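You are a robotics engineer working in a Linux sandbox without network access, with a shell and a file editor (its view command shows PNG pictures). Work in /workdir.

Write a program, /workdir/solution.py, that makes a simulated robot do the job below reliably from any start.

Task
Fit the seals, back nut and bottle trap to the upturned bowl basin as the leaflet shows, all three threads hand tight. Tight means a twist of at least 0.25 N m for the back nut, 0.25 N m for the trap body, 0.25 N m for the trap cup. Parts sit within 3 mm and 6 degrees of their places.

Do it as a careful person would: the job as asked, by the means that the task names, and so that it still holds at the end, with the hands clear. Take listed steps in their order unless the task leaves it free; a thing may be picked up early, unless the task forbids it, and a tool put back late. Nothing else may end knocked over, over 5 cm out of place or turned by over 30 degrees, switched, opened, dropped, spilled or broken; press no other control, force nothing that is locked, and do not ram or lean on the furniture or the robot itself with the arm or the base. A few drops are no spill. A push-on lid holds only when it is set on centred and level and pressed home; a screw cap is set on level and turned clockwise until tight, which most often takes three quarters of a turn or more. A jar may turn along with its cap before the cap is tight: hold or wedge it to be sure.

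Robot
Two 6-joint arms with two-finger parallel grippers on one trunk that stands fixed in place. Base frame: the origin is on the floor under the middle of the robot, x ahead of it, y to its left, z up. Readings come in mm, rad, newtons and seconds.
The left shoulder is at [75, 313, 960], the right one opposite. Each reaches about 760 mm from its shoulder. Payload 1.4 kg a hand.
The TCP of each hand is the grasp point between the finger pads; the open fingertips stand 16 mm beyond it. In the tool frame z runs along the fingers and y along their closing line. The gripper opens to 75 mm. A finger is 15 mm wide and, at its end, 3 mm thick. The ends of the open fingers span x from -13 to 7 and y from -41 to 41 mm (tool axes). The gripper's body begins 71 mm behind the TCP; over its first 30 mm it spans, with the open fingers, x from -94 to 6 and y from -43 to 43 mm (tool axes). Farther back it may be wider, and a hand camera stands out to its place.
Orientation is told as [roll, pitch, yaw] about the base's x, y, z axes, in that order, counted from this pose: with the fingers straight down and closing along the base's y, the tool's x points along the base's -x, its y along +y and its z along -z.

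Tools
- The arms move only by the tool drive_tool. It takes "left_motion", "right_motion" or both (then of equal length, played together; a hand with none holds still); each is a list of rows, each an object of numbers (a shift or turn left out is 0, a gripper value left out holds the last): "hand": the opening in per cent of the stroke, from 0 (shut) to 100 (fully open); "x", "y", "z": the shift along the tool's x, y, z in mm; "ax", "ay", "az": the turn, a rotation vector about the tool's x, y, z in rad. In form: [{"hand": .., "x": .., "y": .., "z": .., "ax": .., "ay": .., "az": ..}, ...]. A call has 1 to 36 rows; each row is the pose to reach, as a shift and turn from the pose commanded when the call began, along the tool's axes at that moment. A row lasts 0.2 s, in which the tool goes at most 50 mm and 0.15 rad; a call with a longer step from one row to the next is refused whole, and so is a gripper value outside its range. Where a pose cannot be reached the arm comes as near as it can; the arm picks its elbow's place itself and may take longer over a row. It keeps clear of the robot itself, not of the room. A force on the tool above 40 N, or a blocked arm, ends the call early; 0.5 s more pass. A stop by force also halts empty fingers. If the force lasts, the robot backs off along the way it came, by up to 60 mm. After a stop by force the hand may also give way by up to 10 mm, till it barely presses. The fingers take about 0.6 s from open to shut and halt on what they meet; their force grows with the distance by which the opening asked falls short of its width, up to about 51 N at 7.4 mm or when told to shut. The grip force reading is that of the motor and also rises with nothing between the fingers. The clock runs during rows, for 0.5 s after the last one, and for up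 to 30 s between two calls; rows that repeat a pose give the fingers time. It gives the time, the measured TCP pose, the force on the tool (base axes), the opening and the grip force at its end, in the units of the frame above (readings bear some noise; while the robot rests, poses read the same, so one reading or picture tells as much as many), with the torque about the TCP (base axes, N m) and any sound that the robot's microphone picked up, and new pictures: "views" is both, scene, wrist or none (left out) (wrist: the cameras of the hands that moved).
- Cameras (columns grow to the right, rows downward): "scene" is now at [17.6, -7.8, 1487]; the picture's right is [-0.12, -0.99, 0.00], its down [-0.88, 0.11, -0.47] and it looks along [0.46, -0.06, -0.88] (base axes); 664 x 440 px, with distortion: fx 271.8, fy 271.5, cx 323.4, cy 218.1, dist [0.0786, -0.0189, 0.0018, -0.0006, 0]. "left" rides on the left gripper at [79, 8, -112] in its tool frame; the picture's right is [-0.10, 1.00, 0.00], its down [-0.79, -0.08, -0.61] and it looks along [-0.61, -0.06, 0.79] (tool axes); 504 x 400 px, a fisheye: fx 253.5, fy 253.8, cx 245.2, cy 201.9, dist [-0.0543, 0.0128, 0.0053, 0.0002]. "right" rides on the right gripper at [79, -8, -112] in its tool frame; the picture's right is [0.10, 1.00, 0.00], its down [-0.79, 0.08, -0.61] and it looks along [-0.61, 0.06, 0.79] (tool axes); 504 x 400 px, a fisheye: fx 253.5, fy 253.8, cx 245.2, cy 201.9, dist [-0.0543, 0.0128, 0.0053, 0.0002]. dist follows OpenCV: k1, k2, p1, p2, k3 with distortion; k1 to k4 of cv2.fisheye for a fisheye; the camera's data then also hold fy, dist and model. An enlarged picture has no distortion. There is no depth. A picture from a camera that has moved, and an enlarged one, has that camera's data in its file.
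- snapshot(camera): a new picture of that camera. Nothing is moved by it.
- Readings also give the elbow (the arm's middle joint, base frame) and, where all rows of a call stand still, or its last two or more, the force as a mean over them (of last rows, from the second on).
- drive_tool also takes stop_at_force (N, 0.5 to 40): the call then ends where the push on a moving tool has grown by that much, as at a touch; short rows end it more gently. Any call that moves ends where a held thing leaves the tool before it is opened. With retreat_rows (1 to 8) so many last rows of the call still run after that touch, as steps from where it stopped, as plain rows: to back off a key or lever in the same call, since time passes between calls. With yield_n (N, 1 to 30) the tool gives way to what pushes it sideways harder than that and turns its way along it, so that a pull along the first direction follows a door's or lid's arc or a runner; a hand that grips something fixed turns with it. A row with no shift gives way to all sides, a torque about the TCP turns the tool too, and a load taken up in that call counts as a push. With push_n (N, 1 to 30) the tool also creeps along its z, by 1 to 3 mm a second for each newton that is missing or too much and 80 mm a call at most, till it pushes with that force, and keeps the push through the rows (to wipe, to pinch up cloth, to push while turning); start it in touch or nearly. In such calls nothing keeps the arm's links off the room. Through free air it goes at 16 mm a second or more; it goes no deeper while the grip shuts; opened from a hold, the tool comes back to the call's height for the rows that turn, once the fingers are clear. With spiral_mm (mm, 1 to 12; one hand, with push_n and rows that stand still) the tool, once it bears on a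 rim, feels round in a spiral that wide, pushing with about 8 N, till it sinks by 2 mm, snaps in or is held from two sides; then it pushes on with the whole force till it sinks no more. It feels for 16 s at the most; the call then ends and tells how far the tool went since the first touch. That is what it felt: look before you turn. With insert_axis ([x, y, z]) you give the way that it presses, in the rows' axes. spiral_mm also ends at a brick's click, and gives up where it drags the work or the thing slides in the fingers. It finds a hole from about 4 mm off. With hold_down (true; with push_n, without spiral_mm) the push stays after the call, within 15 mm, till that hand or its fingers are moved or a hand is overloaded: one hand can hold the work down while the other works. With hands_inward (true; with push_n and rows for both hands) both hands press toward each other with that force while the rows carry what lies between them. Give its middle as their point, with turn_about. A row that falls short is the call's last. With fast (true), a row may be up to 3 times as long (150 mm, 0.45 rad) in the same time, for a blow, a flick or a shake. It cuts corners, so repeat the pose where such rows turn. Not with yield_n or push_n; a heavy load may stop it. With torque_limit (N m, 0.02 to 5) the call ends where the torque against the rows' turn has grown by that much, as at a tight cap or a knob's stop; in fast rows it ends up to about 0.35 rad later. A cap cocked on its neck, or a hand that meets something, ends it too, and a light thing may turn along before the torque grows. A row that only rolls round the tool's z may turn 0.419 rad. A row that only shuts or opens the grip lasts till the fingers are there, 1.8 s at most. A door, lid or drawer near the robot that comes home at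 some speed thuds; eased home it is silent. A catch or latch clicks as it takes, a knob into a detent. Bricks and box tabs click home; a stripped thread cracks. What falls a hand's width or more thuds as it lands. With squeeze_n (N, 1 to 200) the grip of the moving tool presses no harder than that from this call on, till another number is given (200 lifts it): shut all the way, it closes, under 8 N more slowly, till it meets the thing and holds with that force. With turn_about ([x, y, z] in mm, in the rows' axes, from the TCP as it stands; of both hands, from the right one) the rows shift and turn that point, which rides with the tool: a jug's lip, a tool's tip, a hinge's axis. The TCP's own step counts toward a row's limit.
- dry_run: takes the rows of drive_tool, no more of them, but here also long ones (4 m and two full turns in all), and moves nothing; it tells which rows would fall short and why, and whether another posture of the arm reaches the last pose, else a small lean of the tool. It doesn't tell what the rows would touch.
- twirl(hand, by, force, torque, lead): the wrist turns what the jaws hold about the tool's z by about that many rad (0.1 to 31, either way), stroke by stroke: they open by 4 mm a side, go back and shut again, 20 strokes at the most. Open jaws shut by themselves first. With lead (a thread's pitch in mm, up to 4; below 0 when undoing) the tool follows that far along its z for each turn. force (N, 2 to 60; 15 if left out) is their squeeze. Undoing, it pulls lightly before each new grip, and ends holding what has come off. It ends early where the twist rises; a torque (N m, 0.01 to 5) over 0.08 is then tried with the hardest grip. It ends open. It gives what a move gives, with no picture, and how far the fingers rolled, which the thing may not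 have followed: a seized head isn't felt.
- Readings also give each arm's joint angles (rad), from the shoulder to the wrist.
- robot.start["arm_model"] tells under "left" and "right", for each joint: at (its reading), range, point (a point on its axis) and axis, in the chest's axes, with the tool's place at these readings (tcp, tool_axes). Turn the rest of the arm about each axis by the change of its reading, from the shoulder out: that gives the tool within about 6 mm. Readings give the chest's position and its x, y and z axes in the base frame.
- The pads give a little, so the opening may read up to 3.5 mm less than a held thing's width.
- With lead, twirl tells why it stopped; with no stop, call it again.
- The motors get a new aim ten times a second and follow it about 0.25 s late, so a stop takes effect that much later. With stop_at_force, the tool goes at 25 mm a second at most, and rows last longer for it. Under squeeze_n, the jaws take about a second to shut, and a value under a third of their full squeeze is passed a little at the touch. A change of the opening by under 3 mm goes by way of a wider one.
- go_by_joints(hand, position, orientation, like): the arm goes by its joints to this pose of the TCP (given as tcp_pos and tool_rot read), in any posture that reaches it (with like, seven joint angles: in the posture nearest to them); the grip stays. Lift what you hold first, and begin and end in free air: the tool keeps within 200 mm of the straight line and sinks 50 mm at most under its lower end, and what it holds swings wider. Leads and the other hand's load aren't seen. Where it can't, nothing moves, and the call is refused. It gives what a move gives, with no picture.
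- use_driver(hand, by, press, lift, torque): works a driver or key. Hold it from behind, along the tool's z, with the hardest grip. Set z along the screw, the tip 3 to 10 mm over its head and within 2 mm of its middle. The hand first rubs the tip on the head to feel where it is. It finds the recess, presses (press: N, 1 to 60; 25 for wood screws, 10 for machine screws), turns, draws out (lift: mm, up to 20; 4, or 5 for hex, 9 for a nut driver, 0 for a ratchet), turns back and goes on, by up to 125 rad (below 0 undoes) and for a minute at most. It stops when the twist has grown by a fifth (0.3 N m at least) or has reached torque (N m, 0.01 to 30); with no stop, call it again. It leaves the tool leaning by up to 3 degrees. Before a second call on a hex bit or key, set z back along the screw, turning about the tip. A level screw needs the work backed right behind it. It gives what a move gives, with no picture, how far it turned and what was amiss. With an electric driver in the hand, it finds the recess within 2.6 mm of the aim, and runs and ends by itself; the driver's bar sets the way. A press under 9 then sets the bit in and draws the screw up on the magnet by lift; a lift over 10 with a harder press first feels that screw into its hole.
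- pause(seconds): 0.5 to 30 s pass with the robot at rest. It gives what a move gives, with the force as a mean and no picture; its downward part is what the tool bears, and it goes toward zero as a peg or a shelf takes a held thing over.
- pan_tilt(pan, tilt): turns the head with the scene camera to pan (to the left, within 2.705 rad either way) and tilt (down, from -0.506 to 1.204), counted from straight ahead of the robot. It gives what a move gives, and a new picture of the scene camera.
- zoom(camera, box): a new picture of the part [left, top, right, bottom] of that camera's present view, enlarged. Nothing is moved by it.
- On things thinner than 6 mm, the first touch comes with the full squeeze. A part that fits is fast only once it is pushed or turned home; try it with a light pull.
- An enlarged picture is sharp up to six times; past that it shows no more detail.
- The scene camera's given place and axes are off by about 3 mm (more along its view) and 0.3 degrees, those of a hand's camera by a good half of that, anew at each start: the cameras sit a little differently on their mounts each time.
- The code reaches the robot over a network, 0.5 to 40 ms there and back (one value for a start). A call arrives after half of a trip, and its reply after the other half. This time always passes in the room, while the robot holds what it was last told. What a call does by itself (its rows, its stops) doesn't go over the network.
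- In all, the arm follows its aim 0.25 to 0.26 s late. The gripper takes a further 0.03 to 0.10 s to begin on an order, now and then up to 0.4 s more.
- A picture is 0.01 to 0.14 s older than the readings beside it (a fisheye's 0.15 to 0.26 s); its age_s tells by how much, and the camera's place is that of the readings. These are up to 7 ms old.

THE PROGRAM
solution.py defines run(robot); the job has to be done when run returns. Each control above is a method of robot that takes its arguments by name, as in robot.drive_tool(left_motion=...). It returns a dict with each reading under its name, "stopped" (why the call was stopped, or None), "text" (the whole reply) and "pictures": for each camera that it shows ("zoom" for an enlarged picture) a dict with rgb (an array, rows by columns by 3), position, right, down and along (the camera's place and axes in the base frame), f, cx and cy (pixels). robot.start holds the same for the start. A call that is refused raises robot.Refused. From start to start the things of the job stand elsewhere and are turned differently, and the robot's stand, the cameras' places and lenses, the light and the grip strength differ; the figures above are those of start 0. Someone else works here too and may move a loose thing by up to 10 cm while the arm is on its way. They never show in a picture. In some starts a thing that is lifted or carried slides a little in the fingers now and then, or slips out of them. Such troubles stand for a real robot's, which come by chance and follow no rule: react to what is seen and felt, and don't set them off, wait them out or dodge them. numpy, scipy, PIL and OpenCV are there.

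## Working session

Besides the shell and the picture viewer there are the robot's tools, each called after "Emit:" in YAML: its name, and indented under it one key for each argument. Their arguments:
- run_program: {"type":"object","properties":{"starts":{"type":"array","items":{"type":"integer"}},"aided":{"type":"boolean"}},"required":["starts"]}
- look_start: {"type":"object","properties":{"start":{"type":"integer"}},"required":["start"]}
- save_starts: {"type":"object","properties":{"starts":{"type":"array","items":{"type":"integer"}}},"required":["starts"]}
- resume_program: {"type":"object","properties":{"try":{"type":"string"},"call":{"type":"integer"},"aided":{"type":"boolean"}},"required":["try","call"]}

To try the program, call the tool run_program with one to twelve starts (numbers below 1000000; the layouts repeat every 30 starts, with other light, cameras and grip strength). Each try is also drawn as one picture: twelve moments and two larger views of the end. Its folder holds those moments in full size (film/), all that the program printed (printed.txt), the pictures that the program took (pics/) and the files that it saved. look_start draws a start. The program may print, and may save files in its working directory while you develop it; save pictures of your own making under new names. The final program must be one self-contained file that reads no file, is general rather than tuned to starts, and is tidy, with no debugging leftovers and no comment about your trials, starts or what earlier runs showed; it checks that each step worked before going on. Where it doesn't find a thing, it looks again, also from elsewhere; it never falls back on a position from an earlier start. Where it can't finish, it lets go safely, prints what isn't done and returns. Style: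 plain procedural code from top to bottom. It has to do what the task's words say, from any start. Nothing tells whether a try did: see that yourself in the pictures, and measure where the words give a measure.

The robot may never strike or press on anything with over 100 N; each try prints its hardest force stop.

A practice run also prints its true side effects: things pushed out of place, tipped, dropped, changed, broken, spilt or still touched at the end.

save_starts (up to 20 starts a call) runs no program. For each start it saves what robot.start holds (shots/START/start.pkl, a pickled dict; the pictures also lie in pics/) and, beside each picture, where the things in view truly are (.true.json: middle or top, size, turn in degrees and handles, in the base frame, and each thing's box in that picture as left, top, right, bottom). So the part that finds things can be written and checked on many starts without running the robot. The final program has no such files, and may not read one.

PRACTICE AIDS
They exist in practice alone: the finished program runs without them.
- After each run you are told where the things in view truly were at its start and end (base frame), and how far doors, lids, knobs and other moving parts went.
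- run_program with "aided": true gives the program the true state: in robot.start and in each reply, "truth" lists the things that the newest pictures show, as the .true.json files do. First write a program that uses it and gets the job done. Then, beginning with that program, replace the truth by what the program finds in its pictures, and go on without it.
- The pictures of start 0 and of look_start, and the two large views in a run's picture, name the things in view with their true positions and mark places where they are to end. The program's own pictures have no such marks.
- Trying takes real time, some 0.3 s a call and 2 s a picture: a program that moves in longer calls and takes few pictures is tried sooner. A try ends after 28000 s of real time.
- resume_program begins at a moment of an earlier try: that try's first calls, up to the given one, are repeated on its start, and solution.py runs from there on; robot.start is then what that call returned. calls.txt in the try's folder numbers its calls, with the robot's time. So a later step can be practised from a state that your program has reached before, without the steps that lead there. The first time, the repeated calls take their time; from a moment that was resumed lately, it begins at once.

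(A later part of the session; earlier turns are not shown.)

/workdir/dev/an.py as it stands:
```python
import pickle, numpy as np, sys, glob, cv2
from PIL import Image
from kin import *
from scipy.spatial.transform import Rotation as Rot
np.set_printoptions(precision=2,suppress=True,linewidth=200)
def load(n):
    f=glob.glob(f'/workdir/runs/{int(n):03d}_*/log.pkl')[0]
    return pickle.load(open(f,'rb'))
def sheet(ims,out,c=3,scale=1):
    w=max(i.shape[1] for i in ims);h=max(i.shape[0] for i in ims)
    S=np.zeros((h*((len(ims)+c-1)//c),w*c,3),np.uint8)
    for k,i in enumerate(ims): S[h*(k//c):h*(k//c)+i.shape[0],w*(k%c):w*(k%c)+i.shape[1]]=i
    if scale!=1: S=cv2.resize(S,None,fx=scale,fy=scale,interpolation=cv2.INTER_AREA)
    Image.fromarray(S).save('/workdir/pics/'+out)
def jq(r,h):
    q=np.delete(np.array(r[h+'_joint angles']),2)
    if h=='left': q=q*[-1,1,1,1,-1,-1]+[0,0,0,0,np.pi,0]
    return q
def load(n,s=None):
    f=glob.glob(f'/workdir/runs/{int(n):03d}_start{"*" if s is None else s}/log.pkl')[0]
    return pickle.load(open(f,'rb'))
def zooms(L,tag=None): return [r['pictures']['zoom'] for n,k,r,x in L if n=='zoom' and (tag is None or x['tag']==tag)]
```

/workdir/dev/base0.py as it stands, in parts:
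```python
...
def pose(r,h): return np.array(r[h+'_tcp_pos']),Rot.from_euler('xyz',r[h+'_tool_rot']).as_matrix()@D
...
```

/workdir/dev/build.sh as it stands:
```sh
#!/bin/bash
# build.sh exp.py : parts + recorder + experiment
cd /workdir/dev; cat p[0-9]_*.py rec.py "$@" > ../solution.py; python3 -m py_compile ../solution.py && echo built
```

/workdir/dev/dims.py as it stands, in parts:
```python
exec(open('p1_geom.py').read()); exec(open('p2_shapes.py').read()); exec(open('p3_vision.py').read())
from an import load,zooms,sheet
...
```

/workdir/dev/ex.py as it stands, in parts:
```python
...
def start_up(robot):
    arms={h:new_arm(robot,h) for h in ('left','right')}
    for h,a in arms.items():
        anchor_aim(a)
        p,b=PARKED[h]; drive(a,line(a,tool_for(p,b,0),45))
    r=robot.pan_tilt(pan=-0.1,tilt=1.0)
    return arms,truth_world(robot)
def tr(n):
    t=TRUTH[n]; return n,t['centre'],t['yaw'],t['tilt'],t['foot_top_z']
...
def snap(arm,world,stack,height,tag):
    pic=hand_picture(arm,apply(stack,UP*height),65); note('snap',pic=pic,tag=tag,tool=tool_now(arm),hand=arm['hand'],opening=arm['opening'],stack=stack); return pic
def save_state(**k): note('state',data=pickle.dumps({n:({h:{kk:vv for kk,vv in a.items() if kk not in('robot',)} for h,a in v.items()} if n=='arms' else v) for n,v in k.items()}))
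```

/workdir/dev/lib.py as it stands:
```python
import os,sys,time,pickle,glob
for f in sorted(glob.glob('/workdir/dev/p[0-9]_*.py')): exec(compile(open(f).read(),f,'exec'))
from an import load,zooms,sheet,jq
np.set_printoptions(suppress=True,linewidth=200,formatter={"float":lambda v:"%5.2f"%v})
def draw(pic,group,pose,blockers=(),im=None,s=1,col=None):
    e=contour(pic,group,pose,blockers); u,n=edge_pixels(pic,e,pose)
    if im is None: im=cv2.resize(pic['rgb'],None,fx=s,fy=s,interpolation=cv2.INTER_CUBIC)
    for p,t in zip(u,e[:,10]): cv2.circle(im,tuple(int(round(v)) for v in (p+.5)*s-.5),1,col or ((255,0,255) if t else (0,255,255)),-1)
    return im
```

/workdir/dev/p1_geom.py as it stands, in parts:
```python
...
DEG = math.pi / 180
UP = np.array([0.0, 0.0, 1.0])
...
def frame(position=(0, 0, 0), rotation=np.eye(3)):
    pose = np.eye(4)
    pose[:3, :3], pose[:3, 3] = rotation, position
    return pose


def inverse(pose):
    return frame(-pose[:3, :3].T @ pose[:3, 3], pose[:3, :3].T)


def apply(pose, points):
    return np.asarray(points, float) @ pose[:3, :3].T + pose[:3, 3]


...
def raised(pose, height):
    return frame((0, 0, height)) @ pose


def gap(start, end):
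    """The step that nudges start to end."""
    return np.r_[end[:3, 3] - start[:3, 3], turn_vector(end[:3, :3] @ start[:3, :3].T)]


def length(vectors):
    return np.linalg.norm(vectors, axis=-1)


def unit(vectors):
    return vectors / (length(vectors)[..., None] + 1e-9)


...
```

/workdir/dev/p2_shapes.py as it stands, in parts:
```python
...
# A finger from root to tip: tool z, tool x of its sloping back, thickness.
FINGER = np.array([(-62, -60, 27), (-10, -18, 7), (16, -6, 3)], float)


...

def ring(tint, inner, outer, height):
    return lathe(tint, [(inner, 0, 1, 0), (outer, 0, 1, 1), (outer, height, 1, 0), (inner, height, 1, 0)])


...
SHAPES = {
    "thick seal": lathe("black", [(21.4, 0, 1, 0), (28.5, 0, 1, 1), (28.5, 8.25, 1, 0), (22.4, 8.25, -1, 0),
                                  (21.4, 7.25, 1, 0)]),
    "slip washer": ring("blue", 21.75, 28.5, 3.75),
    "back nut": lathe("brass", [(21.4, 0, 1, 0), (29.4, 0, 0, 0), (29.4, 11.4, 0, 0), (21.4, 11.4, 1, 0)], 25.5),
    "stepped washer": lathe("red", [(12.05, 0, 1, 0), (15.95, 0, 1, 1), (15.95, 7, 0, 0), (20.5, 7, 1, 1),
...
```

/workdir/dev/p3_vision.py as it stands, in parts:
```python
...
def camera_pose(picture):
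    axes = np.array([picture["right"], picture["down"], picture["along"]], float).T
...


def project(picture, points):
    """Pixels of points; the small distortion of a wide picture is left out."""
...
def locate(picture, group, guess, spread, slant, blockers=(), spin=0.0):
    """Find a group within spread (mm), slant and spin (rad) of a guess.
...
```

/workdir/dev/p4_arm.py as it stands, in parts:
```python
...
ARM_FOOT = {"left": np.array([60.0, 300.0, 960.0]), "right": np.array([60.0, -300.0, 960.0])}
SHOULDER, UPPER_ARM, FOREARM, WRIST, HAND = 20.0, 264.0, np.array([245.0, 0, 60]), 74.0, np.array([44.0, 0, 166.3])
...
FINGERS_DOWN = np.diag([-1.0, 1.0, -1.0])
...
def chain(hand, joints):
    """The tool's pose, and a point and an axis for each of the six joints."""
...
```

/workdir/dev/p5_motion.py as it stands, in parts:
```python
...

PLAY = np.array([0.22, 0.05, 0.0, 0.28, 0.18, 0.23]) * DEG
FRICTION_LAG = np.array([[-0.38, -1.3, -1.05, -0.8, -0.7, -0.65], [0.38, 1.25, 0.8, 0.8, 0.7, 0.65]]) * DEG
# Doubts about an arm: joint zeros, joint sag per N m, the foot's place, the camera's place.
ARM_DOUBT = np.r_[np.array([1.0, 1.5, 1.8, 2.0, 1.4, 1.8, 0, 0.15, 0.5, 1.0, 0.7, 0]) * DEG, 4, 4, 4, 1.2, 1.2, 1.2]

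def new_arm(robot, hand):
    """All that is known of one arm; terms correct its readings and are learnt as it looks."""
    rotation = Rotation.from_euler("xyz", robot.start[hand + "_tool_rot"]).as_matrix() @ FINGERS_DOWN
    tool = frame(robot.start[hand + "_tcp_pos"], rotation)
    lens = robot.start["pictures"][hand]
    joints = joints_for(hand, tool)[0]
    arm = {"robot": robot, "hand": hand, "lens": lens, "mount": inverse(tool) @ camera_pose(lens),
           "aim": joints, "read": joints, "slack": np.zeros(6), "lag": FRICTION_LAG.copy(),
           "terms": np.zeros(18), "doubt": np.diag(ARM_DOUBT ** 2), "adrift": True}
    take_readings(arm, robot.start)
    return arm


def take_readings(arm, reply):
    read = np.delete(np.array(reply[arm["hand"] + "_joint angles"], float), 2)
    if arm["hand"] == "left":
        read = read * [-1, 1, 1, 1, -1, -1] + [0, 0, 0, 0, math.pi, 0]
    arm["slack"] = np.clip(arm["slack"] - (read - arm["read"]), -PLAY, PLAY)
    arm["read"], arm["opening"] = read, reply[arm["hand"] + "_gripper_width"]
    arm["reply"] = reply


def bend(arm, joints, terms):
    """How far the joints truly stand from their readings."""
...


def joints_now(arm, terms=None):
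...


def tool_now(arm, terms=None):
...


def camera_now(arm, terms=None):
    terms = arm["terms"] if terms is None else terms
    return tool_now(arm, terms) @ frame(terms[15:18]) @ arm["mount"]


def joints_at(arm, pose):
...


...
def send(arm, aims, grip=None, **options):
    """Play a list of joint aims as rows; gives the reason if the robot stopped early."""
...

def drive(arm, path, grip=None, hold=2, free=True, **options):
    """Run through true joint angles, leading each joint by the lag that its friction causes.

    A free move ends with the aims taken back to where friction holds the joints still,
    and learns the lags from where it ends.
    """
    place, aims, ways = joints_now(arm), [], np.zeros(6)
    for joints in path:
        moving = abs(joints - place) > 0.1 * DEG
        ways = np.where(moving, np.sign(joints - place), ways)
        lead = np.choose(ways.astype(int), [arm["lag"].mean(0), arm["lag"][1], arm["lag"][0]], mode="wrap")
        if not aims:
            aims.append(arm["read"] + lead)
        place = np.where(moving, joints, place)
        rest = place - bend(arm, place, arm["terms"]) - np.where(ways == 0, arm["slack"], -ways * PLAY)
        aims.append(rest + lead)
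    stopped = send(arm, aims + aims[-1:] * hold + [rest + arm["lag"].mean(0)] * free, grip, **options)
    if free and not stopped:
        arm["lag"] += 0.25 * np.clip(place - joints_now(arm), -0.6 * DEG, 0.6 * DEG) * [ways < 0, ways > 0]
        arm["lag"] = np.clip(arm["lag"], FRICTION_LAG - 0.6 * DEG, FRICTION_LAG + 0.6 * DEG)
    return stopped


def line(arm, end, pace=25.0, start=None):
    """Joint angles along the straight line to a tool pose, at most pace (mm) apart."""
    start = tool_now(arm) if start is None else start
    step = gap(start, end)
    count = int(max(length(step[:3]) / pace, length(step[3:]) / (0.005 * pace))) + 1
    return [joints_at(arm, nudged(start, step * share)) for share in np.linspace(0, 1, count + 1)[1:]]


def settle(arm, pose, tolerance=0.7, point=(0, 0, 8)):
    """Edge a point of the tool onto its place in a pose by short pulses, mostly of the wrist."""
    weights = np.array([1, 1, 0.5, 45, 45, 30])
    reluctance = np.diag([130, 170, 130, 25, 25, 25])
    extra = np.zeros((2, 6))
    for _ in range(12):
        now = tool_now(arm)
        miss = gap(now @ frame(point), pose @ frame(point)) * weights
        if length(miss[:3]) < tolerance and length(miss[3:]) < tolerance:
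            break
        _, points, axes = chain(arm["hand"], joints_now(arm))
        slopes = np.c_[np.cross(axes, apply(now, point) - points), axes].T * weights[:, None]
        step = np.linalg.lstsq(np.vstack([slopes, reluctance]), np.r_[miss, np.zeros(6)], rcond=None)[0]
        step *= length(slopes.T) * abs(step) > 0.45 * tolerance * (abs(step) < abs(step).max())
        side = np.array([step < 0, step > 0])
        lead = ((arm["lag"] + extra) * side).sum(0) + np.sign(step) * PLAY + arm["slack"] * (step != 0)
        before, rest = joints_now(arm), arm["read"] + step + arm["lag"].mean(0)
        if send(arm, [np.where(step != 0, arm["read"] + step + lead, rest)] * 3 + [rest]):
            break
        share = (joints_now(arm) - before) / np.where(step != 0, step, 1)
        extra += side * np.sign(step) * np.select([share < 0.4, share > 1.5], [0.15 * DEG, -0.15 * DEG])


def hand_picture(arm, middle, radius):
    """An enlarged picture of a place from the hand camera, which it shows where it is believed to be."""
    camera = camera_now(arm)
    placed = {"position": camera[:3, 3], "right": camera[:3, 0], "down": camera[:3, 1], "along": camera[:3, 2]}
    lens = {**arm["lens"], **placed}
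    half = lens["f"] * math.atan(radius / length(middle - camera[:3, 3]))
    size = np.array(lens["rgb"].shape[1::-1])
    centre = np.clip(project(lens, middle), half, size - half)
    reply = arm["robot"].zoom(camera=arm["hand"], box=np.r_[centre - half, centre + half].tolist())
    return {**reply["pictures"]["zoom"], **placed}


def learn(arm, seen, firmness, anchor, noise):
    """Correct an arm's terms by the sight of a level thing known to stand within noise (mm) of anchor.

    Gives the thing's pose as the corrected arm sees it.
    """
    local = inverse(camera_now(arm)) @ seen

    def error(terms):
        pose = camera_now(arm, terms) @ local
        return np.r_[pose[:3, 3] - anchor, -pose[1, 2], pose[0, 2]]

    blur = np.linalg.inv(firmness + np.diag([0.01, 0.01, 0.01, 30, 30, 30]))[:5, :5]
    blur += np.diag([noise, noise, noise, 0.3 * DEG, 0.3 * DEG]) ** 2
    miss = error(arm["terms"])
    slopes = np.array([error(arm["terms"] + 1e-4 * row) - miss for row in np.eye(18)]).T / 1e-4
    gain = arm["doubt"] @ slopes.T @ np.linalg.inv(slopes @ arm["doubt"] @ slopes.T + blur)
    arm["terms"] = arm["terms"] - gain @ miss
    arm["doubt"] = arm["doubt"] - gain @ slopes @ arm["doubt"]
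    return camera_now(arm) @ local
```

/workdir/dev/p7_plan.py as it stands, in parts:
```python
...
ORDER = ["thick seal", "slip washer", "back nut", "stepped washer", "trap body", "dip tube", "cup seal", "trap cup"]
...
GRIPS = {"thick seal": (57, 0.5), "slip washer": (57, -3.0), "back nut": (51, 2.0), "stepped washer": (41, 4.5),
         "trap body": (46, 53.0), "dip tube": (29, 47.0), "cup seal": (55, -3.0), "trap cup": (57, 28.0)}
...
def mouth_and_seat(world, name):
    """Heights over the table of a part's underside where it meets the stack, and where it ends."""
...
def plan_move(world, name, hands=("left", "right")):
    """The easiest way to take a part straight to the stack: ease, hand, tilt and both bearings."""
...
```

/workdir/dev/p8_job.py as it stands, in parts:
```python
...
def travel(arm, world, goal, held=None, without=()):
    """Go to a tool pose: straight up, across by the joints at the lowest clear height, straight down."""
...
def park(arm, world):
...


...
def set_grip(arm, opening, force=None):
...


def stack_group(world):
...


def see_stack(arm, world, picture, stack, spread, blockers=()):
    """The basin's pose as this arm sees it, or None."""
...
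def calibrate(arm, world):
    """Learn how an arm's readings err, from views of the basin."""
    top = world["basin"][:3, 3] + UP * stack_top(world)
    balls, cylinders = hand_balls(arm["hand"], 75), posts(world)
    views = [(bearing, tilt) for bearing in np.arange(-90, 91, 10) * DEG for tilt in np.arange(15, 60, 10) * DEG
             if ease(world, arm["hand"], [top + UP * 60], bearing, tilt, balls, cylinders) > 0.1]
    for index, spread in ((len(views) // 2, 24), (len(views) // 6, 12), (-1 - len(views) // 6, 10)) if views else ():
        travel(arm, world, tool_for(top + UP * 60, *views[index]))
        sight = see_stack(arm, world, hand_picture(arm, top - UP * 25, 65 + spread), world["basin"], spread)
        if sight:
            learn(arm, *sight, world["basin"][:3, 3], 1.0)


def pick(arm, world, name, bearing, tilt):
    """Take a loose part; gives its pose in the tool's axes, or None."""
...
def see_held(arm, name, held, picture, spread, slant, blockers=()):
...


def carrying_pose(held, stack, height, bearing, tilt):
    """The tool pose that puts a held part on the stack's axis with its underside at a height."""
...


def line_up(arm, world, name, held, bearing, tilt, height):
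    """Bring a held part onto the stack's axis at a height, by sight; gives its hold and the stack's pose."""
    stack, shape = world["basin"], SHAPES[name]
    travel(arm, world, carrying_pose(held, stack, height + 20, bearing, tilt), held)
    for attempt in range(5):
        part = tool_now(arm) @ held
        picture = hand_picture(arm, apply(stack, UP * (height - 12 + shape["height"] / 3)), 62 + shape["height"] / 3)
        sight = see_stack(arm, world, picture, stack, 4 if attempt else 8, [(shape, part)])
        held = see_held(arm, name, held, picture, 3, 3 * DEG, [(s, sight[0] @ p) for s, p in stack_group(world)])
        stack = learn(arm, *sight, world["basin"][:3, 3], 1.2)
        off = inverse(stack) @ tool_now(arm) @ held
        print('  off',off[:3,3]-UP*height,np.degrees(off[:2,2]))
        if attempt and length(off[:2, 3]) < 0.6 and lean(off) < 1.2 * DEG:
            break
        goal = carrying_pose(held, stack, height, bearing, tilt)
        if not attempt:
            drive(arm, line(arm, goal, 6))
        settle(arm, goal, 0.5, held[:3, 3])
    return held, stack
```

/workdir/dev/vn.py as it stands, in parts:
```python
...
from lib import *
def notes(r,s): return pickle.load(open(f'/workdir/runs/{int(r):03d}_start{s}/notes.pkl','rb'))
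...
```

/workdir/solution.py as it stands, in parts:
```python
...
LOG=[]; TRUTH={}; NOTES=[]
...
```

View /workdir/pics/a.png

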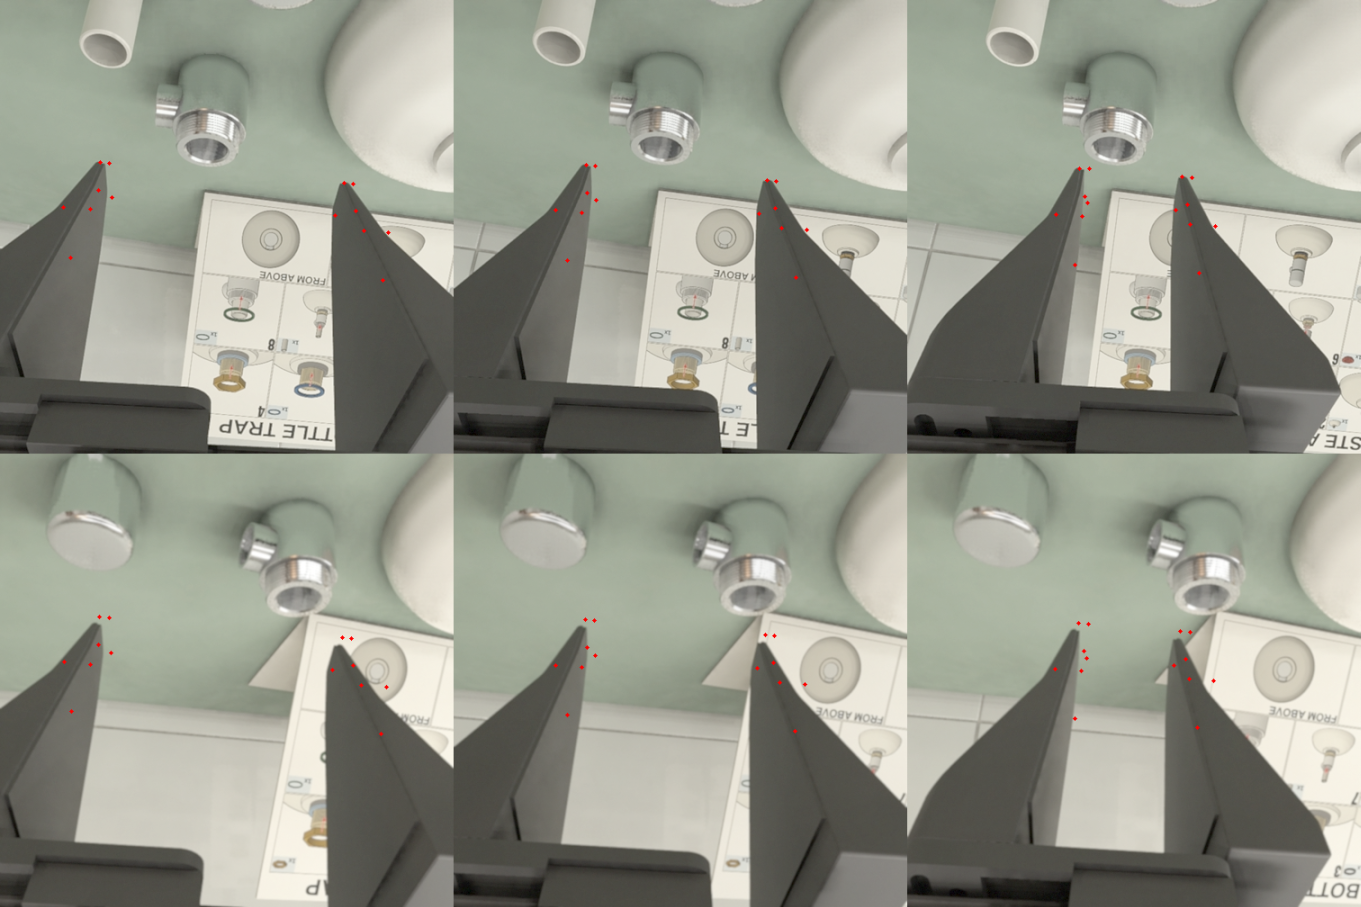

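```bash
cd /workdir/dev; cat > t7.py <<'EOF'
from lib import *
from vn import notes
from scipy.optimize import least_squares
def outline(n):
    g=n['pic']['rgb'].astype(np.float32).mean(2); g=cv2.resize(g,None,fx=4,fy=4,interpolation=cv2.INTER_CUBIC)
    m=(g<(95 if g.mean()>100 else 85)).astype(np.uint8); m=cv2.morphologyEx(m,cv2.MORPH_OPEN,np.ones((7,7),np.uint8))
    c=max(cv2.findContours(m,cv2.RETR_EXTERNAL,cv2.CHAIN_APPROX_NONE)[0],key=len)[:,0]
    return (c+.5)/4-.5
def rays(n,u):
    p=n['pic']; C=inverse(n['tool'])@camera_pose(p)
    return C[:3,3],np.c_[(u-[p['cx'],p['cy']])/p['f'],np.ones(len(u))]@C[:3,:3].T
for s in (3,7):
    F=[n for n in notes(8,s) if n['kind']=='fingers']
    A=[]
    for n in F:
        u=outline(n); o,d=rays(n,u); P=o+d*((7-o[0])/d[:,0])[:,None]
        for side in(-1,1):
            k=(P[:,1]+1)*side>0; k&=(P[:,2]<25)&(abs(abs(P[:,1])-n['opening']/2)<9); z=P[k,2].max(); kk=k&(P[:,2]>z-.25); A.append((side*(n['opening']/2+1.7),d[kk].mean(0),o))
    r=least_squares(lambda x:np.concatenate([np.cross(unit(d),np.array([x[0],y+x[1]+np.sign(y)*x[3],x[2]])-o) for y,d,o in A]),[7,0,16,0]); print(s,'apex',r.x,abs(r.fun).max())
    sh=r.x[:3]-[7,0,15]
    for n in F[:2]:
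        u=outline(n); o,d=rays(n,u); o=o-sh; P=o+d*((7-o[0])/d[:,0])[:,None]
        for side in(-1,1):
            y=side*P[:,1]-n['opening']/2; zs=[14.5,14,13,10,5,0,-5,-10,-15,-20,-30]
            print(' outer',np.array([y[(abs(P[:,2]-z)<.15)&(y>-2)&(y<20)].max() for z in zs]))
            Q=o+d*((side*n['opening']/2-o[1])/d[:,1])[:,None]; zs=[16,15,13,10,5,0,-5,-10,-15,-20,-30]
            print('      back',np.array([np.r_[Q[(abs(Q[:,2]-z)<.3)&(Q[:,0]<7)&(Q[:,0]>-50),0],99].min() for z in zs]))
EOF
python3 t7.py
```

```text
3 apex [ 7.29 -1.40 15.81  0.10] 0.07604901444343426
 outer [ 2.58  2.76  2.97  3.50  4.37  5.29  6.19  7.08  8.66 10.80 14.95]
      back [99.00 -4.53 -6.84 -9.98 -14.19 -17.66 -20.76 -23.61 -26.52 -29.34 -43.42]
 outer [ 2.67  2.77  2.96  3.49  4.38  5.37  6.04  7.02  8.60 10.77 14.94]
      back [-4.08 -4.02 -6.18 -8.54 -13.05 -17.22 -20.79 -24.05 -27.19 -30.33 -37.28]
 outer [ 2.74  2.87  3.11  3.64  4.53  5.41  6.35  7.27  8.80 10.96 15.06]
      back [-19.62 -18.98 -18.08 -15.76 99.00 99.00 99.00 99.00 99.00 99.00 99.00]
 outer [ 2.71  2.87  3.08  3.60  4.51  7.20  6.11  7.04  8.67 10.71 14.97]
      back [-1.51  1.57 99.00 99.00 99.00 99.00 99.00 99.00 99.00 99.00 99.00]Traceback (most recent call last):
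  File "/workdir/dev/t7.py", line 18, in <module>
    k=(P[:,1]+1)*side>0; k&=(P[:,2]<25)&(abs(abs(P[:,1])-n['opening']/2)<9); z=P[k,2].max(); kk=k&(P[:,2]>z-.25); A.append((side*(n['opening']/2+1.7),d[kk].mean(0),o))
                                                                               ~~~~~~~~~~^^
    return umr_maximum(a, axis, None, out, keepdims, initial, where)
ValueError: zero-size array to reduction operation maximum which has no identity
```

```bash
cd /workdir/dev; python3 - <<'EOF'
s=open('p2_shapes.py').read()
s=s.replace('''FINGER = np.array([(-62, -60, 27), (-10, -18, 7), (16, -6, 3)], float)
''','''FINGER = np.array([(-62, -60, 27), (-10, -23, 7), (5, -13, 4.4), (16, -4, 2.6)], float)
# A finger's outline as the hand camera sees it: up its outer edge, over the tip, down its back.
FINGER_OUTLINE = np.array([(7, 12.9, -25), (7, 8.65, -15), (7, 7.05, -10), (7, 2.7, 14.3), (7, 2.3, 15), (7, 1.0, 15),
                           (-6.5, 0, 13), (-13.6, 0, 5), (-20.8, 0, -5), (-29.8, 0, -20)])
''')
s=s.replace('''def ring(tint''','''def finger_pair(opening):
    """The outlines of both fingers as a shape that can be located."""
    creases = []
    for side in (-1, 1):
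        corners = (FINGER_OUTLINE + [0, opening / 2, 0]) * [1, side, 1]
        for index, (start, end) in enumerate(zip(corners, corners[1:])):
            faces = [1, 0, 0, 0, side * (index < 4), 0.3] if index < 5 else [0, -side, 0, -1, 0, 0.5]
            count = 0 if index == 5 else 12 if index == 4 else int(length(end - start))
            creases += [np.r_[point, unit(end - start), faces, 1] for point in np.linspace(start, end, count)]
    creases = np.array(creases)
    return {"tint": "black", "flats": 0.0, "section": np.zeros((1, 1), bool), "flanks": np.zeros((0, 5)),
            "creases": np.split(creases[:, :12], 4, axis=1) + [creases[:, 12]]}


def ring(tint''')
open('p2_shapes.py','w').write(s)
EOF
cat > t8.py <<'EOF'
from lib import *
from vn import notes
for s in (3,7):
  for n in [n for n in notes(8,s) if n['kind']=='fingers'][:3]:
    p,q,F=locate(n['pic'],[(finger_pair(n['opening']),frame())],n['tool'],5,.2*DEG); print(s,(inverse(n['tool'])@p)[:3,3],np.degrees(gap(n['tool'],p)[3:]),q)
R=[]
for s in [0,3,7,17,18,20,23,29]:
    st=load(7,s)[0][2]; L=load(7,s)
    for h in('left','right'):
        T=frame(st[h+'_tcp_pos'],Rotation.from_euler('xyz',st[h+'_tool_rot']).as_matrix()@FINGERS_DOWN); M=inverse(T)@camera_pose(st['pictures'][h]); M[:3,3]=[79.3,8 if h=='left' else -8,-112.2]
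        Z=[r['pictures']['zoom'] for n,k,r,x in L if n=='zoom' and k['camera']==h and x['tag']=='bowl basin']; o=[]
        for z in Z:
            tool=camera_pose(z)@inverse(M); u=project(z,apply(tool,[(7,-40,0),(7,40,0)]))
            if (u>5).all() and (u<499).all() and len(o)<4:
                p,q,F=locate(z,[(finger_pair(75.1),frame())],tool,5,.2*DEG); o.append(np.r_[(inverse(tool)@p)[:3,3],q])
        if o: o=np.array(o); print(s,h,len(o),np.median(o,0),o.std(0)); R.append(np.median(o,0))
print(np.mean(R,0),np.std(R,0))
EOF
python3 t8.py
```

```text
3 [ 0.22 -1.42  0.79] [-0.02 -0.00  0.05] 0.9799398149910338
3 [ 0.52 -1.44  0.15] [-0.01  0.00  0.06] 0.9665452776730026
3 [ 1.17 -1.53 -1.00] [-0.04 -0.01  0.09] 0.8712600911707473
7 [-1.62 -2.42 -0.59] [ 0.16  0.00 -0.43] 0.9731216818033065
7 [-1.42 -2.52 -1.07] [ 0.15  0.00 -0.18] 0.9344658288031442
7 [-0.77 -2.61 -2.12] [ 0.07 -0.00  0.09] 0.8522620922654229
0 left 4 [-2.33 -0.35  0.89  0.97] [ 0.03  0.03  0.10  0.03]
0 right 4 [ 1.85 -0.97  0.36  1.00] [ 0.01  0.02  0.05  0.00]
3 left 4 [-5.00  1.06  0.75  1.00] [ 0.04  0.04  0.12  0.00]
3 right 4 [ 0.24 -1.31  0.09  1.00] [ 0.02  0.01  0.07  0.01]
7 left 4 [-2.61 -0.51  1.26  0.99] [ 0.03  0.04  0.08  0.01]
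7 right 4 [-1.52 -1.77  0.07  0.98] [ 0.01  0.07  0.04  0.01]
17 left 4 [-0.95 -0.58  1.25  1.00] [ 0.01  0.02  0.05  0.00]
17 right 4 [ 0.27 -1.04 -0.32  1.00] [ 0.01  0.02  0.07  0.00]
18 left 4 [ 0.46  1.00  2.44  0.99] [ 0.03  0.02  0.08  0.01]
18 right 4 [-2.00 -1.12 -1.33  0.99] [ 0.03  0.03  0.06  0.01]
20 left 4 [-0.94  1.83 -1.60  1.00] [ 0.01  0.01  0.02  0.00]
20 right 4 [-1.49 -1.24 -0.56  1.00] [ 0.04  0.03  0.06  0.00]
23 left 4 [-0.80 -1.62 -0.42  0.99] [ 0.03  0.04  0.14  0.01]
23 right 4 [ 0.58  1.38 -1.21  0.99] [ 0.01  0.01  0.05  0.01]
29 left 4 [ 0.34  0.62  0.27  0.99] [ 0.02  0.02  0.04  0.00]
29 right 4 [-2.22 -0.23  2.21  1.00] [ 0.01  0.02  0.03  0.00]
[-1.01 -0.30  0.26  0.99] [ 1.60  1.10  1.14  0.01]
```

```bash
cd /workdir/dev; python3 - <<'EOF'
s=open('p2_shapes.py').read()
s=s.replace("corners = (FINGER_OUTLINE + [0, opening / 2, 0]) * [1, side, 1]","corners = (FINGER_OUTLINE + [-0.7, opening / 2, 0.2]) * [1, side, 1]")
open('p2_shapes.py','w').write(s)
s=open('p5_motion.py').read()
s=s.replace("PLAY = np.array([0.22, 0.05, 0.0, 0.28, 0.18, 0.23]) * DEG\n","""# The play between each motor and its link, and the lead of the aim that takes it up.
PLAY = np.array([0.14, 0.0, 0.0, 0.05, 0.14, 0.12]) * DEG
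PLAY_LEAD = np.array([0.15, 1.0, 1.0, 0.8, 0.45, 0.5]) * DEG
""")
s=s.replace("""the foot's place, the camera's place.
ARM_DOUBT = np.r_[np.array([1.0, 1.5, 1.8, 2.0, 1.4, 1.8, 0, 0.15, 0.5, 1.0, 0.7, 0]) * DEG, 4, 4, 4, 1.2, 1.2, 1.2]""","""the foot's place.
ARM_DOUBT = np.r_[np.array([1.0, 1.5, 1.8, 2.0, 1.4, 1.8, 0, 0.15, 0.5, 1.0, 0.7, 0]) * DEG, 4, 4, 4]""")
s=s.replace('"terms": np.zeros(18)','"terms": np.zeros(15)').replace("np.eye(18)","np.eye(15)")
s=s.replace("""    arm["slack"] = np.clip(arm["slack"] - (read - arm["read"]), -PLAY, PLAY)
""","""    arm["slack"] = -PLAY * np.clip((arm["aim"] - read) / PLAY_LEAD, -1, 1)
""")
s=s.replace("""def camera_now(arm, terms=None):
    terms = arm["terms"] if terms is None else terms
    return tool_now(arm, terms) @ frame(terms[15:18]) @ arm["mount"]
""","""def camera_now(arm, terms=None):
    return tool_now(arm, terms) @ arm["mount"]
""")
a=s.index('def drive('); b=s.index('def line(')
s=s[:a]+'''def resting(arm, aim, place):
    """The aim taken back so near to the joints' place that friction holds them still."""
    middle = place + arm["lag"].mean(0)
    return np.clip(aim, middle + 0.4 * FRICTION_LAG[0], middle + 0.4 * FRICTION_LAG[1])


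def drive(arm, path, grip=None, hold=2, free=True, **options):
    """Run through true joint angles, leading each joint by the lag that its friction causes.

    A free move ends at rest, and learns the lags from where it ends.
    """
    place, aims, ways = joints_now(arm), [], np.zeros(6)
    for joints in path:
        moving = abs(joints - place) > 0.12 * DEG
        ways = np.where(moving, np.sign(joints - place), ways)
        lead = np.where(ways > 0, arm["lag"][1], arm["lag"][0])
        if not aims:
            aims.append(np.where(moving, arm["read"] + lead, arm["aim"]))
        place = np.where(moving, joints, place)
        motors = np.where(ways != 0, place - bend(arm, place, arm["terms"]) + ways * PLAY, arm["read"])
        aims.append(np.where(ways != 0, motors + lead, arm["aim"]))
    stopped = send(arm, aims + aims[-1:] * hold + [resting(arm, aims[-1], motors)] * free, grip, **options)
    if free and not stopped:
        arm["lag"] += 0.2 * np.clip(place - joints_now(arm), -0.6 * DEG, 0.6 * DEG) * [ways < 0, ways > 0]
        arm["lag"] = np.clip(arm["lag"], 1.5 * FRICTION_LAG.min(0) * [[1], [-0.3]], 1.5 * FRICTION_LAG.max(0) * [[-0.3], [1]])
    return stopped


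'''+s[b:]
a=s.index('def settle('); b=s.index('def hand_picture(')
s=s[:a]+'''def settle(arm, pose, tolerance=0.7, point=(0, 0, 8)):
    """Edge a point of the tool onto its place in a pose by short pulses, mostly of the wrist."""
    weights = np.array([1, 1, 0.5, 30, 30, 15])
    reluctance = np.diag([400, 170, 130, 25, 25, 60])
    least = np.array([0.15, 0.07, 0.07, 0.06, 0.06, 0.25]) * DEG
    extra = np.zeros((2, 6))
    for _ in range(10):
        now = tool_now(arm)
        miss = gap(now @ frame(point), pose @ frame(point)) * weights
        _, points, axes = chain(arm["hand"], joints_now(arm))
        slopes = np.c_[np.cross(axes, apply(now, point) - points), axes].T * weights[:, None]
        used = np.ones(6, bool)
        for _ in range(3):
            step = np.linalg.lstsq(np.vstack([slopes * used, reluctance]), np.r_[miss, np.zeros(6)], rcond=None)[0]
            used &= abs(step) > least
        if not used.any() or max(length(miss[:3]), length(miss[3:])) < tolerance:
            break
        step, side, before = step * used, np.array([step < 0, step > 0]) & used, joints_now(arm)
        motors = arm["read"] + (arm["slack"] + step + np.sign(step) * PLAY) * used
        aim = np.where(used, motors + ((arm["lag"] + extra) * side).sum(0), arm["aim"])
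        if send(arm, [aim] * (2 if abs(step).max() < 0.25 * DEG else 3) + [resting(arm, aim, motors)]):
            break
        share = (joints_now(arm) - before) / np.where(used, step, 1)
        extra += side * np.sign(step) * np.select([share < 0.4, share > 1.5], [0.15 * DEG, -0.15 * DEG])


'''+s[b:]
open('p5_motion.py','w').write(s)

s=open('p8_job.py').read()
s=s.replace('''        sight = see_stack(arm, world, hand_picture(arm, top - UP * 25''','''        if spread == 24:
            tool = tool_now(arm)
            seen, quality, _ = locate(hand_picture(arm, apply(tool, (0, 0, -3)), 56),
                                      [(finger_pair(arm["opening"]), frame())], tool, 7, 0.1 * DEG)
            print('  fingers',(inverse(tool) @ seen)[:3, 3],quality)
            if quality > 0.7:
                arm["mount"] = frame(-(inverse(tool) @ seen)[:3, 3]) @ arm["mount"]
        sight = see_stack(arm, world, hand_picture(arm, top - UP * 25''')
a=s.index('def line_up(')
s=s[:a]+'''def line_up(arm, world, name, held, bearing, tilt, mouth):
    """Bring a held part by sight just over the mouth of the stack; gives its hold and the stack's pose."""
    stack, shape = world["basin"], SHAPES[name]
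    travel(arm, world, carrying_pose(held, stack, mouth + 20, bearing, tilt), held)
    for attempt in range(6):
        part = tool_now(arm) @ held
        picture = hand_picture(arm, apply(stack, UP * (mouth - 10 + shape["height"] / 3)), 58 + shape["height"] / 3)
        sight = see_stack(arm, world, picture, stack, 4 if attempt else 8, [(shape, part)])
        held = see_held(arm, name, held, picture, 3, 3 * DEG, [(s, sight[0] @ p) for s, p in stack_group(world)])
        stack = sight[0] if attempt else learn(arm, *sight, world["basin"][:3, 3], 1.2)
        joints = joints_at(arm, carrying_pose(held, stack, mouth, bearing, tilt))
        goal = frame(arm["terms"][12:15]) @ chain(arm["hand"], joints - [0, 0.42 * DEG, 0, 0, 0, 0])[0]
        miss = gap(tool_now(arm) @ held, goal @ held)
        print('  miss',miss[:3],np.degrees(miss[3:]),len(LOG))
        if length(miss[:3] * [1, 1, 0.35]) < 0.6 and length(miss[3:5]) < 1.5 * DEG:
            break
        if not attempt:
            drive(arm, line(arm, raised(goal, 1), 5))
        settle(arm, goal, 0.4, held[:3, 3])
    return held, stack


def dip(arm, depth):
    """Lower the hand by the shoulder alone, which keeps it on a known arc."""
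    reach = length(tool_now(arm)[:2, 3] - ARM_FOOT[arm["hand"]][:2]) - SHOULDER
    return drive(arm, joints_now(arm) + np.outer([0.25, 0.5, 0.75, 1], [0, depth / reach, 0, 0, 0, 0]), free=False)


'''
open('p8_job.py','w').write(s)
EOF
cat > e3.py <<'EOF'
def main(robot):
    arms,world=start_up(robot)
    used=set(); last=None
    for name in ORDER[:3]:
        plan=plan_move(world,name); print(name,plan[:2],np.degrees(plan[2:]))
        _,hand,tilt,bearing,onto=plan; arm=arms[hand]
        if last not in (None,hand): park(arms[last],world)
        last=hand
        if hand not in used: calibrate(arm,world); used.add(hand)
        held=pick(arm,world,name,bearing,tilt)
        if held is None: return
        mouth,seat=mouth_and_seat(world,name)
        held,stack=line_up(arm,world,name,held,onto,tilt,mouth)
        print('  truth',tr(name))
        if name=='back nut':
            save_state(arms=arms,world=world,held=held,stack=stack,plan=plan); print('CALL',len(LOG)-1); return
        def where(): return (inverse(stack)@tool_now(arm)@held)[:3,3]-UP*mouth
        dip(arm,9); print('  dip',where()); snap(arm,world,stack,mouth,name); print('  truth',tr(name))
        if where()[2]>-1.5:
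            dip(arm,6); print('  dip',where()); snap(arm,world,stack,mouth,name); print('  truth',tr(name))
            if where()[2]>-1.5: return
        for h in (mouth-12,seat+max(1,2-GRIPS[name][1])):
            goal=raised(tool_now(arm),h-mouth-where()[2]); drive(arm,line(arm,goal,3),free=False)
            print('  down',h-mouth,where())
        snap(arm,world,stack,h,name); print('  truth',tr(name))
        set_grip(arm,75); drive(arm,line(arm,raised(tool_now(arm),55),10)); snap(arm,world,stack,seat+10,name); print('  truth',tr(name))
        world['fitted'][name]=frame(UP*seat)
EOF
./build.sh ex.py e3.py
```

```text
built
```

Emit:
run_program:
  starts: [7,3]
  aided: true

```text
start 7: the program ran to its end; ended at 207 s after 124 calls; force stops 0; side effects: wt nut is still touched; picture: runs/013_start7/film.png
truly, at the start (base frame, mm): thick seal middle [674.0, 319.0, 729.0], turned 10.0 degrees; slip washer middle [469.0, 308.0, 742.0], turned -86.0 degrees; stepped washer middle [473.0, 233.0, 745.0], turned -86.0 degrees; dip tube middle [364.0, -259.0, 756.0], turned 67.0 degrees; cup seal middle [478.0, 158.0, 742.0], turned -86.0 degrees; back nut middle [376.0, 229.0, 731.0], turned 11.0 degrees; trap body middle [578.0, -234.0, 758.0], turned 170.0 degrees; trap cup middle [571.0, -371.0, 751.0], turned -106.0 degrees; bowl basin middle [535.0, -50.0, 782.0], turned -90.0 degrees; washer board middle [473.0, 233.0, 732.0], turned -86.0 degrees
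truly, at the end (base frame, mm): thick seal middle [535.0, -49.0, 804.0], turned 20.0 degrees; slip washer middle [536.0, -50.0, 810.0], turned -86.0 degrees; dip tube middle [364.0, -259.0, 756.0], turned 67.0 degrees; cup seal middle [478.0, 158.0, 742.0], turned -86.0 degrees; back nut middle [537.0, -52.0, 848.0], turned -10.0 degrees; trap body middle [578.0, -234.0, 758.0], turned 170.0 degrees; trap cup middle [571.0, -371.0, 751.0], turned -106.0 degrees; bowl basin middle [535.0, -50.0, 782.0], turned -90.0 degrees; leaflet middle [801.0, 18.0, 858.0], turned -96.0 degrees; washer board middle [473.0, 233.0, 732.0], turned -86.0 degrees
-0.16 -0.13] 43
  truth ('thick seal', [537.0, -51.0, 846.0], 20.0, 1, [841.0, 851.0])
  dip [-0.76  0.34 -4.89]
  truth ('thick seal', [535.0, -50.0, 838.0], 20.0, 1, [833.0, 844.0])
  down -12.0 [ -1.58   1.15 -13.57]
  down -38.5 [ -2.25   1.22 -38.42]
  truth ('thick seal', [535.0, -49.0, 806.0], 20.0, 1, [800.0, 811.0])
  truth ('thick seal', [535.0, -49.0, 804.0], 20.0, 0, [799.0, 808.0])
slip washer (np.float64(0.14053662593668334), 'left') [ 35. -41. -40.]
  part slip washer [ 0.56  2.06 -0.79] [ 0.36  0.03 -0.  ] 0.87
  part slip washer [0.34 0.84 0.52] [ 0.08  0.04 -0.  ] 0.89
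  grip 56.0 34.5 [0.1  0.14 0.74]
  held [-1.17  0.2  -0.24] [-0.05 -0.15  0.04] 0.89 56.0
  stack [-1.34 -1.13 -0.87] [-0.07  0.39] 0.55
  held [-0.16 -0.04  0.35] [ 0.06 -0.12 -0.04] 0.86 56.0
  miss [  5.68   4.06 -16.02] [-0.3   0.1   0.61] 63
  stack [1.58 0.94 2.04] [-0.14 -0.17] 0.52
  held [ 0.12  0.02 -0.21] [-0.    0.12  0.  ] 0.87 56.0
  miss [1.83 0.56 2.53] [-0.33 -0.63  0.09] 75
  stack [-0.99 -0.1  -1.8 ] [0.02 0.08] 0.53
  held [-0.07  0.02  0.1 ] [-0.03 -0.07  0.02] 0.87 56.0
  miss [-1.11  0.04 -2.54] [-0.38  0.11 -0.19] 81
  stack [-0.05 -0.21  0.18] [0.01 0.02] 0.52
  held [ 0.08 -0.03 -0.11] [ 0.03  0.04 -0.02] 0.87 56.0
  miss [ 0.27 -0.32  0.13] [-0.33 -0.17 -0.07] 89
  truth ('slip washer', [536.0, -51.0, 844.0], -86.0, 0, [842.0, 846.0])
  dip [-0.68  0.64 -3.74]
  truth ('slip washer', [535.0, -50.0, 836.0], -86.0, 1, [834.0, 839.0])
  down -12.0 [-0.37  0.46 -9.97]
  down -26.75 [  0.     0.28 -24.59]
  truth ('slip washer', [536.0, -51.0, 816.0], -86.0, 1, [813.0, 818.0])
  truth ('slip washer', [536.0, -50.0, 810.0], -86.0, 0, [808.0, 812.0])
back nut (np.float64(0.518904464997021), 'left') [ 35. 341. -40.]
  part back nut [1.66 1.22 0.07] [ 0.17 -0.1  -0.42] 0.95
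  part back nut [ 1.1  -0.04  0.94] [ 0.17 -0.18  0.2 ] 0.93
  grip 50.0 34.2 [-0.09  0.97 -0.71]
  held [-0.08  0.29 -0.28] [0.02 0.21 0.01] 0.85 50.0
  stack [-0.57 -2.07  0.43] [-0.09  0.23] 0.49
  held [-0.04 -0.09  0.21] [ 0.04 -0.15  0.07] 0.89 50.0
  miss [  3.66  -2.96 -15.19] [-0.85 -0.59 -0.09] 110
  stack [-0.15  0.57 -0.4 ] [0.27 0.48] 0.49
  held [-0.   -0.   -0.04] [ 0.02  0.04 -0.01] 0.88 50.0
  miss [1.16 0.03 0.41] [-0.05  0.31 -0.16] 116
  stack [-0.52  0.06  0.27] [-0.01  0.09] 0.48
  held [-0.02  0.02  0.02] [ 0.01 -0.06  0.05] 0.87 50.0
  miss [-0.26  0.22  0.77] [-0.01  0.73 -0.25] 125
  truth ('back nut', [537.0, -52.0, 848.0], -10.0, 0, [841.0, 854.0])
CALL 124

start 3: the program ran to its end; ended at 200 s after 117 calls; force stops 0; side effects: wt washer is still touched; picture: runs/013_start3/film.png
truly, at the start (base frame, mm): thick seal middle [363.0, 267.0, 729.0], turned 111.0 degrees; slip washer middle [493.0, 230.0, 742.0], turned -90.0 degrees; stepped washer middle [493.0, 155.0, 745.0], turned -90.0 degrees; dip tube middle [531.0, -361.0, 756.0], turned -78.0 degrees; cup seal middle [492.0, 80.0, 742.0], turned -90.0 degrees; back nut middle [623.0, 81.0, 731.0], turned -108.0 degrees; trap body middle [607.0, -295.0, 758.0], turned -173.0 degrees; trap cup middle [463.0, -281.0, 751.0], turned 127.0 degrees; bowl basin middle [535.0, -100.0, 782.0], turned -90.0 degrees; washer board middle [493.0, 155.0, 732.0], turned -90.0 degrees
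truly, at the end (base frame, mm): thick seal middle [535.0, -101.0, 804.0], turned 37.0 degrees; slip washer middle [538.0, -101.0, 841.0], turned -85.0 degrees; stepped washer middle [493.0, 155.0, 745.0], turned -90.0 degrees; dip tube middle [531.0, -361.0, 756.0], turned -78.0 degrees; cup seal middle [492.0, 80.0, 742.0], turned -90.0 degrees; back nut middle [623.0, 81.0, 731.0], turned -108.0 degrees; trap body middle [607.0, -295.0, 758.0], turned -173.0 degrees; trap cup middle [463.0, -281.0, 751.0], turned 127.0 degrees; bowl basin middle [535.0, -100.0, 782.0], turned -90.0 degrees; washer board middle [493.0, 155.0, 732.0], turned -90.0 degrees; leaflet middle [863.0, -46.0, 858.0], turned -85.0 degrees
26 -1.91 -2.57] [ 0.42 -0.2  -0.  ] 0.73
  grip 55.2 31.6 [-2.27  0.58 -1.17]
  held [-3.73 -0.12  1.04] [ 0.83 -0.13 -0.98] 0.84 55.2
  stack [ 0.56 -0.29  1.02] [-0.05  0.32] 0.61
  held [-0.05 -0.02  0.18] [-0.01  0.08  0.01] 0.77 55.2
  miss [  1.33  -0.79 -14.51] [ 0.02 -0.31 -0.22] 28
  stack [ 0.49 -0.96 -0.16] [-0.25 -0.1 ] 0.63
  held [-0.24 -0.    0.44] [-0.   -0.19 -0.  ] 0.72 55.2
  miss [-0.2  -0.35  0.21] [-0.01  0.01  0.06] 40
  truth ('thick seal', [537.0, -100.0, 846.0], 36.0, 1, [841.0, 851.0])
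  dip [-0.58  1.49 -1.54]
  truth ('thick seal', [536.0, -100.0, 841.0], 36.0, 1, [836.0, 846.0])
  down -12.0 [-0.42 -0.16 -2.6 ]
  down -38.5 [ 0.2   0.37 -9.85]
  truth ('thick seal', [536.0, -100.0, 835.0], 37.0, 17, [819.0, 851.0])
  truth ('thick seal', [536.0, -101.0, 835.0], 37.0, 17, [820.0, 851.0])
slip washer (np.float64(0.12841131488532048), 'left') [ 40. -45. -40.]
  fingers [-3.84  1.57  0.8 ] 0.9773051764089007
  stack [ 5.72 -2.48  1.96] [-0.64 -0.53] 0.52
  stack [-0.58 -1.13  0.62] [-0.77 -0.1 ] 0.46
  stack [-2.13  0.98  3.88] [0.2  0.86] 0.47
  part slip washer [-0.95  2.14  2.49] [-0.34 -0.88 -0.  ] 0.89
  part slip washer [-1.18 -3.45 -0.43] [0.   0.08 0.  ] 0.92
  grip 55.9 31.7 [ 0.5  -0.46  1.16]
  held [ 0.81  0.16 -0.77] [-0.11  0.21  0.09] 0.93 55.9
  stack [-2.   -1.52 -1.19] [-0.15  0.22] 0.46
  held [-0.23 -0.05  0.46] [ 0.08  0.01 -0.07] 0.91 55.9
  miss [  2.24   3.39 -18.18] [-0.33 -0.25  0.2 ] 68
  stack [0.51 0.14 0.36] [-0.12 -0.31] 0.49
  held [ 0.17  0.08 -0.32] [-0.08  1.33  0.07] 0.9 55.9
  miss [ 0.15 -0.08  0.  ] [-1.63 -0.93 -0.61] 76
  stack [ 0.02 -0.43  0.05] [-0.09  0.1 ] 0.49
  held [ 0.14  0.03 -0.25] [-0.01  0.06  0.01] 0.9 55.9
  miss [ 0.39 -0.3  -0.12] [-1.75 -0.86 -0.6 ] 78
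  stack [1.11 0.87 0.39] [-0.11 -0.04] 0.49
  held [ 0.04  0.04 -0.09] [ 0.03 -0.01 -0.02] 0.89 55.9
  miss [ 0.97  1.61 -0.29] [-1.21 -1.12 -0.27] 89
  stack [-0.08 -0.02  0.12] [-0.01  0.07] 0.49
  held [-0.03 -0.06  0.03] [-0.02  0.03  0.02] 0.89 55.9
  miss [ 0.06  0.5  -0.16] [-1.55 -0.82 -0.59] 93
  stack [ 0.75  1.58 -0.76] [-0.09 -0.03] 0.49
  held [ 0.01  0.   -0.03] [-0.03  0.07  0.02] 0.84 55.9
  miss [ 1.73 -2.23  4.72] [-1.8  -0.85 -0.9 ] 104
  truth ('slip washer', [538.0, -101.0, 844.0], -85.0, 1, [842.0, 846.0])
  dip [ 0.41 -1.22  0.26]
  truth ('slip washer', [538.0, -101.0, 841.0], -85.0, 1, [839.0, 844.0])
  dip [-0.56 -3.18  1.  ]
  truth ('slip washer', [538.0, -101.0, 841.0], -85.0, 1, [839.0, 844.0])
```

```bash
cd /workdir/dev; head -22 ../runs/013_start3/printed.txt; python3 vn.py 13 3 | cut -c1-420; python3 vn.py 13 3 4 5 8 9 10r 11r
```

```text
thick seal (np.float64(-0.046202067342083056), 'right') [ 50.  60. -20.]
  fingers [ 0.9 -1.4  0.6] 0.9788767640688565
  stack [-2.56  4.97 -4.66] [1.53 1.56] 0.81
  stack [ 1.14 -2.84  2.17] [-0.41 -0.13] 0.79
  stack [-0.09  2.37  0.9 ] [ 0.26 -0.07] 0.81
  part thick seal [-3.53  1.82  7.13] [0.66 0.15 0.  ] 0.73
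  part thick seal [-0.26 -1.91 -2.57] [ 0.42 -0.2  -0.  ] 0.73
  grip 55.2 31.6 [-2.27  0.58 -1.17]
  held [-3.73 -0.12  1.04] [ 0.83 -0.13 -0.98] 0.84 55.2
  stack [ 0.56 -0.29  1.02] [-0.05  0.32] 0.61
  held [-0.05 -0.02  0.18] [-0.01  0.08  0.01] 0.77 55.2
  miss [  1.33  -0.79 -14.51] [ 0.02 -0.31 -0.22] 28
  stack [ 0.49 -0.96 -0.16] [-0.25 -0.1 ] 0.63
  held [-0.24 -0.    0.44] [-0.   -0.19 -0.  ] 0.72 55.2
  miss [-0.2  -0.35  0.21] [-0.01  0.01  0.06] 40
  truth ('thick seal', [537.0, -100.0, 846.0], 36.0, 1, [841.0, 851.0])
  dip [-0.58  1.49 -1.54]
  truth ('thick seal', [536.0, -100.0, 841.0], 36.0, 1, [836.0, 846.0])
  down -12.0 [-0.42 -0.16 -2.6 ]
  down -38.5 [ 0.2   0.37 -9.85]
  truth ('thick seal', [536.0, -100.0, 835.0], 37.0, 17, [819.0, 851.0])
  truth ('thick seal', [536.0, -101.0, 835.0], 37.0, 17, [820.0, 851.0])
[(0, 'stack', ''), (1, 'stack', ''), (2, 'stack', ''), (3, 'part', 'thick '), (4, 'part', 'thick '), (5, 'held', 'thick '), (6, 'stack', ''), (7, 'held', 'thick '), (8, 'stack', ''), (9, 'held', 'thick '), (10, 'snap', 'thick '), (11, 'snap', 'thick '), (12, 'snap', 'thick '), (13, 'stack', ''), (14, 'stack', ''), (15, 'stack', ''), (16, 'part', 'slip w'), (17, 'part', 'slip w'), (18, 'held', 'slip w'), (19, 'stack',
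```

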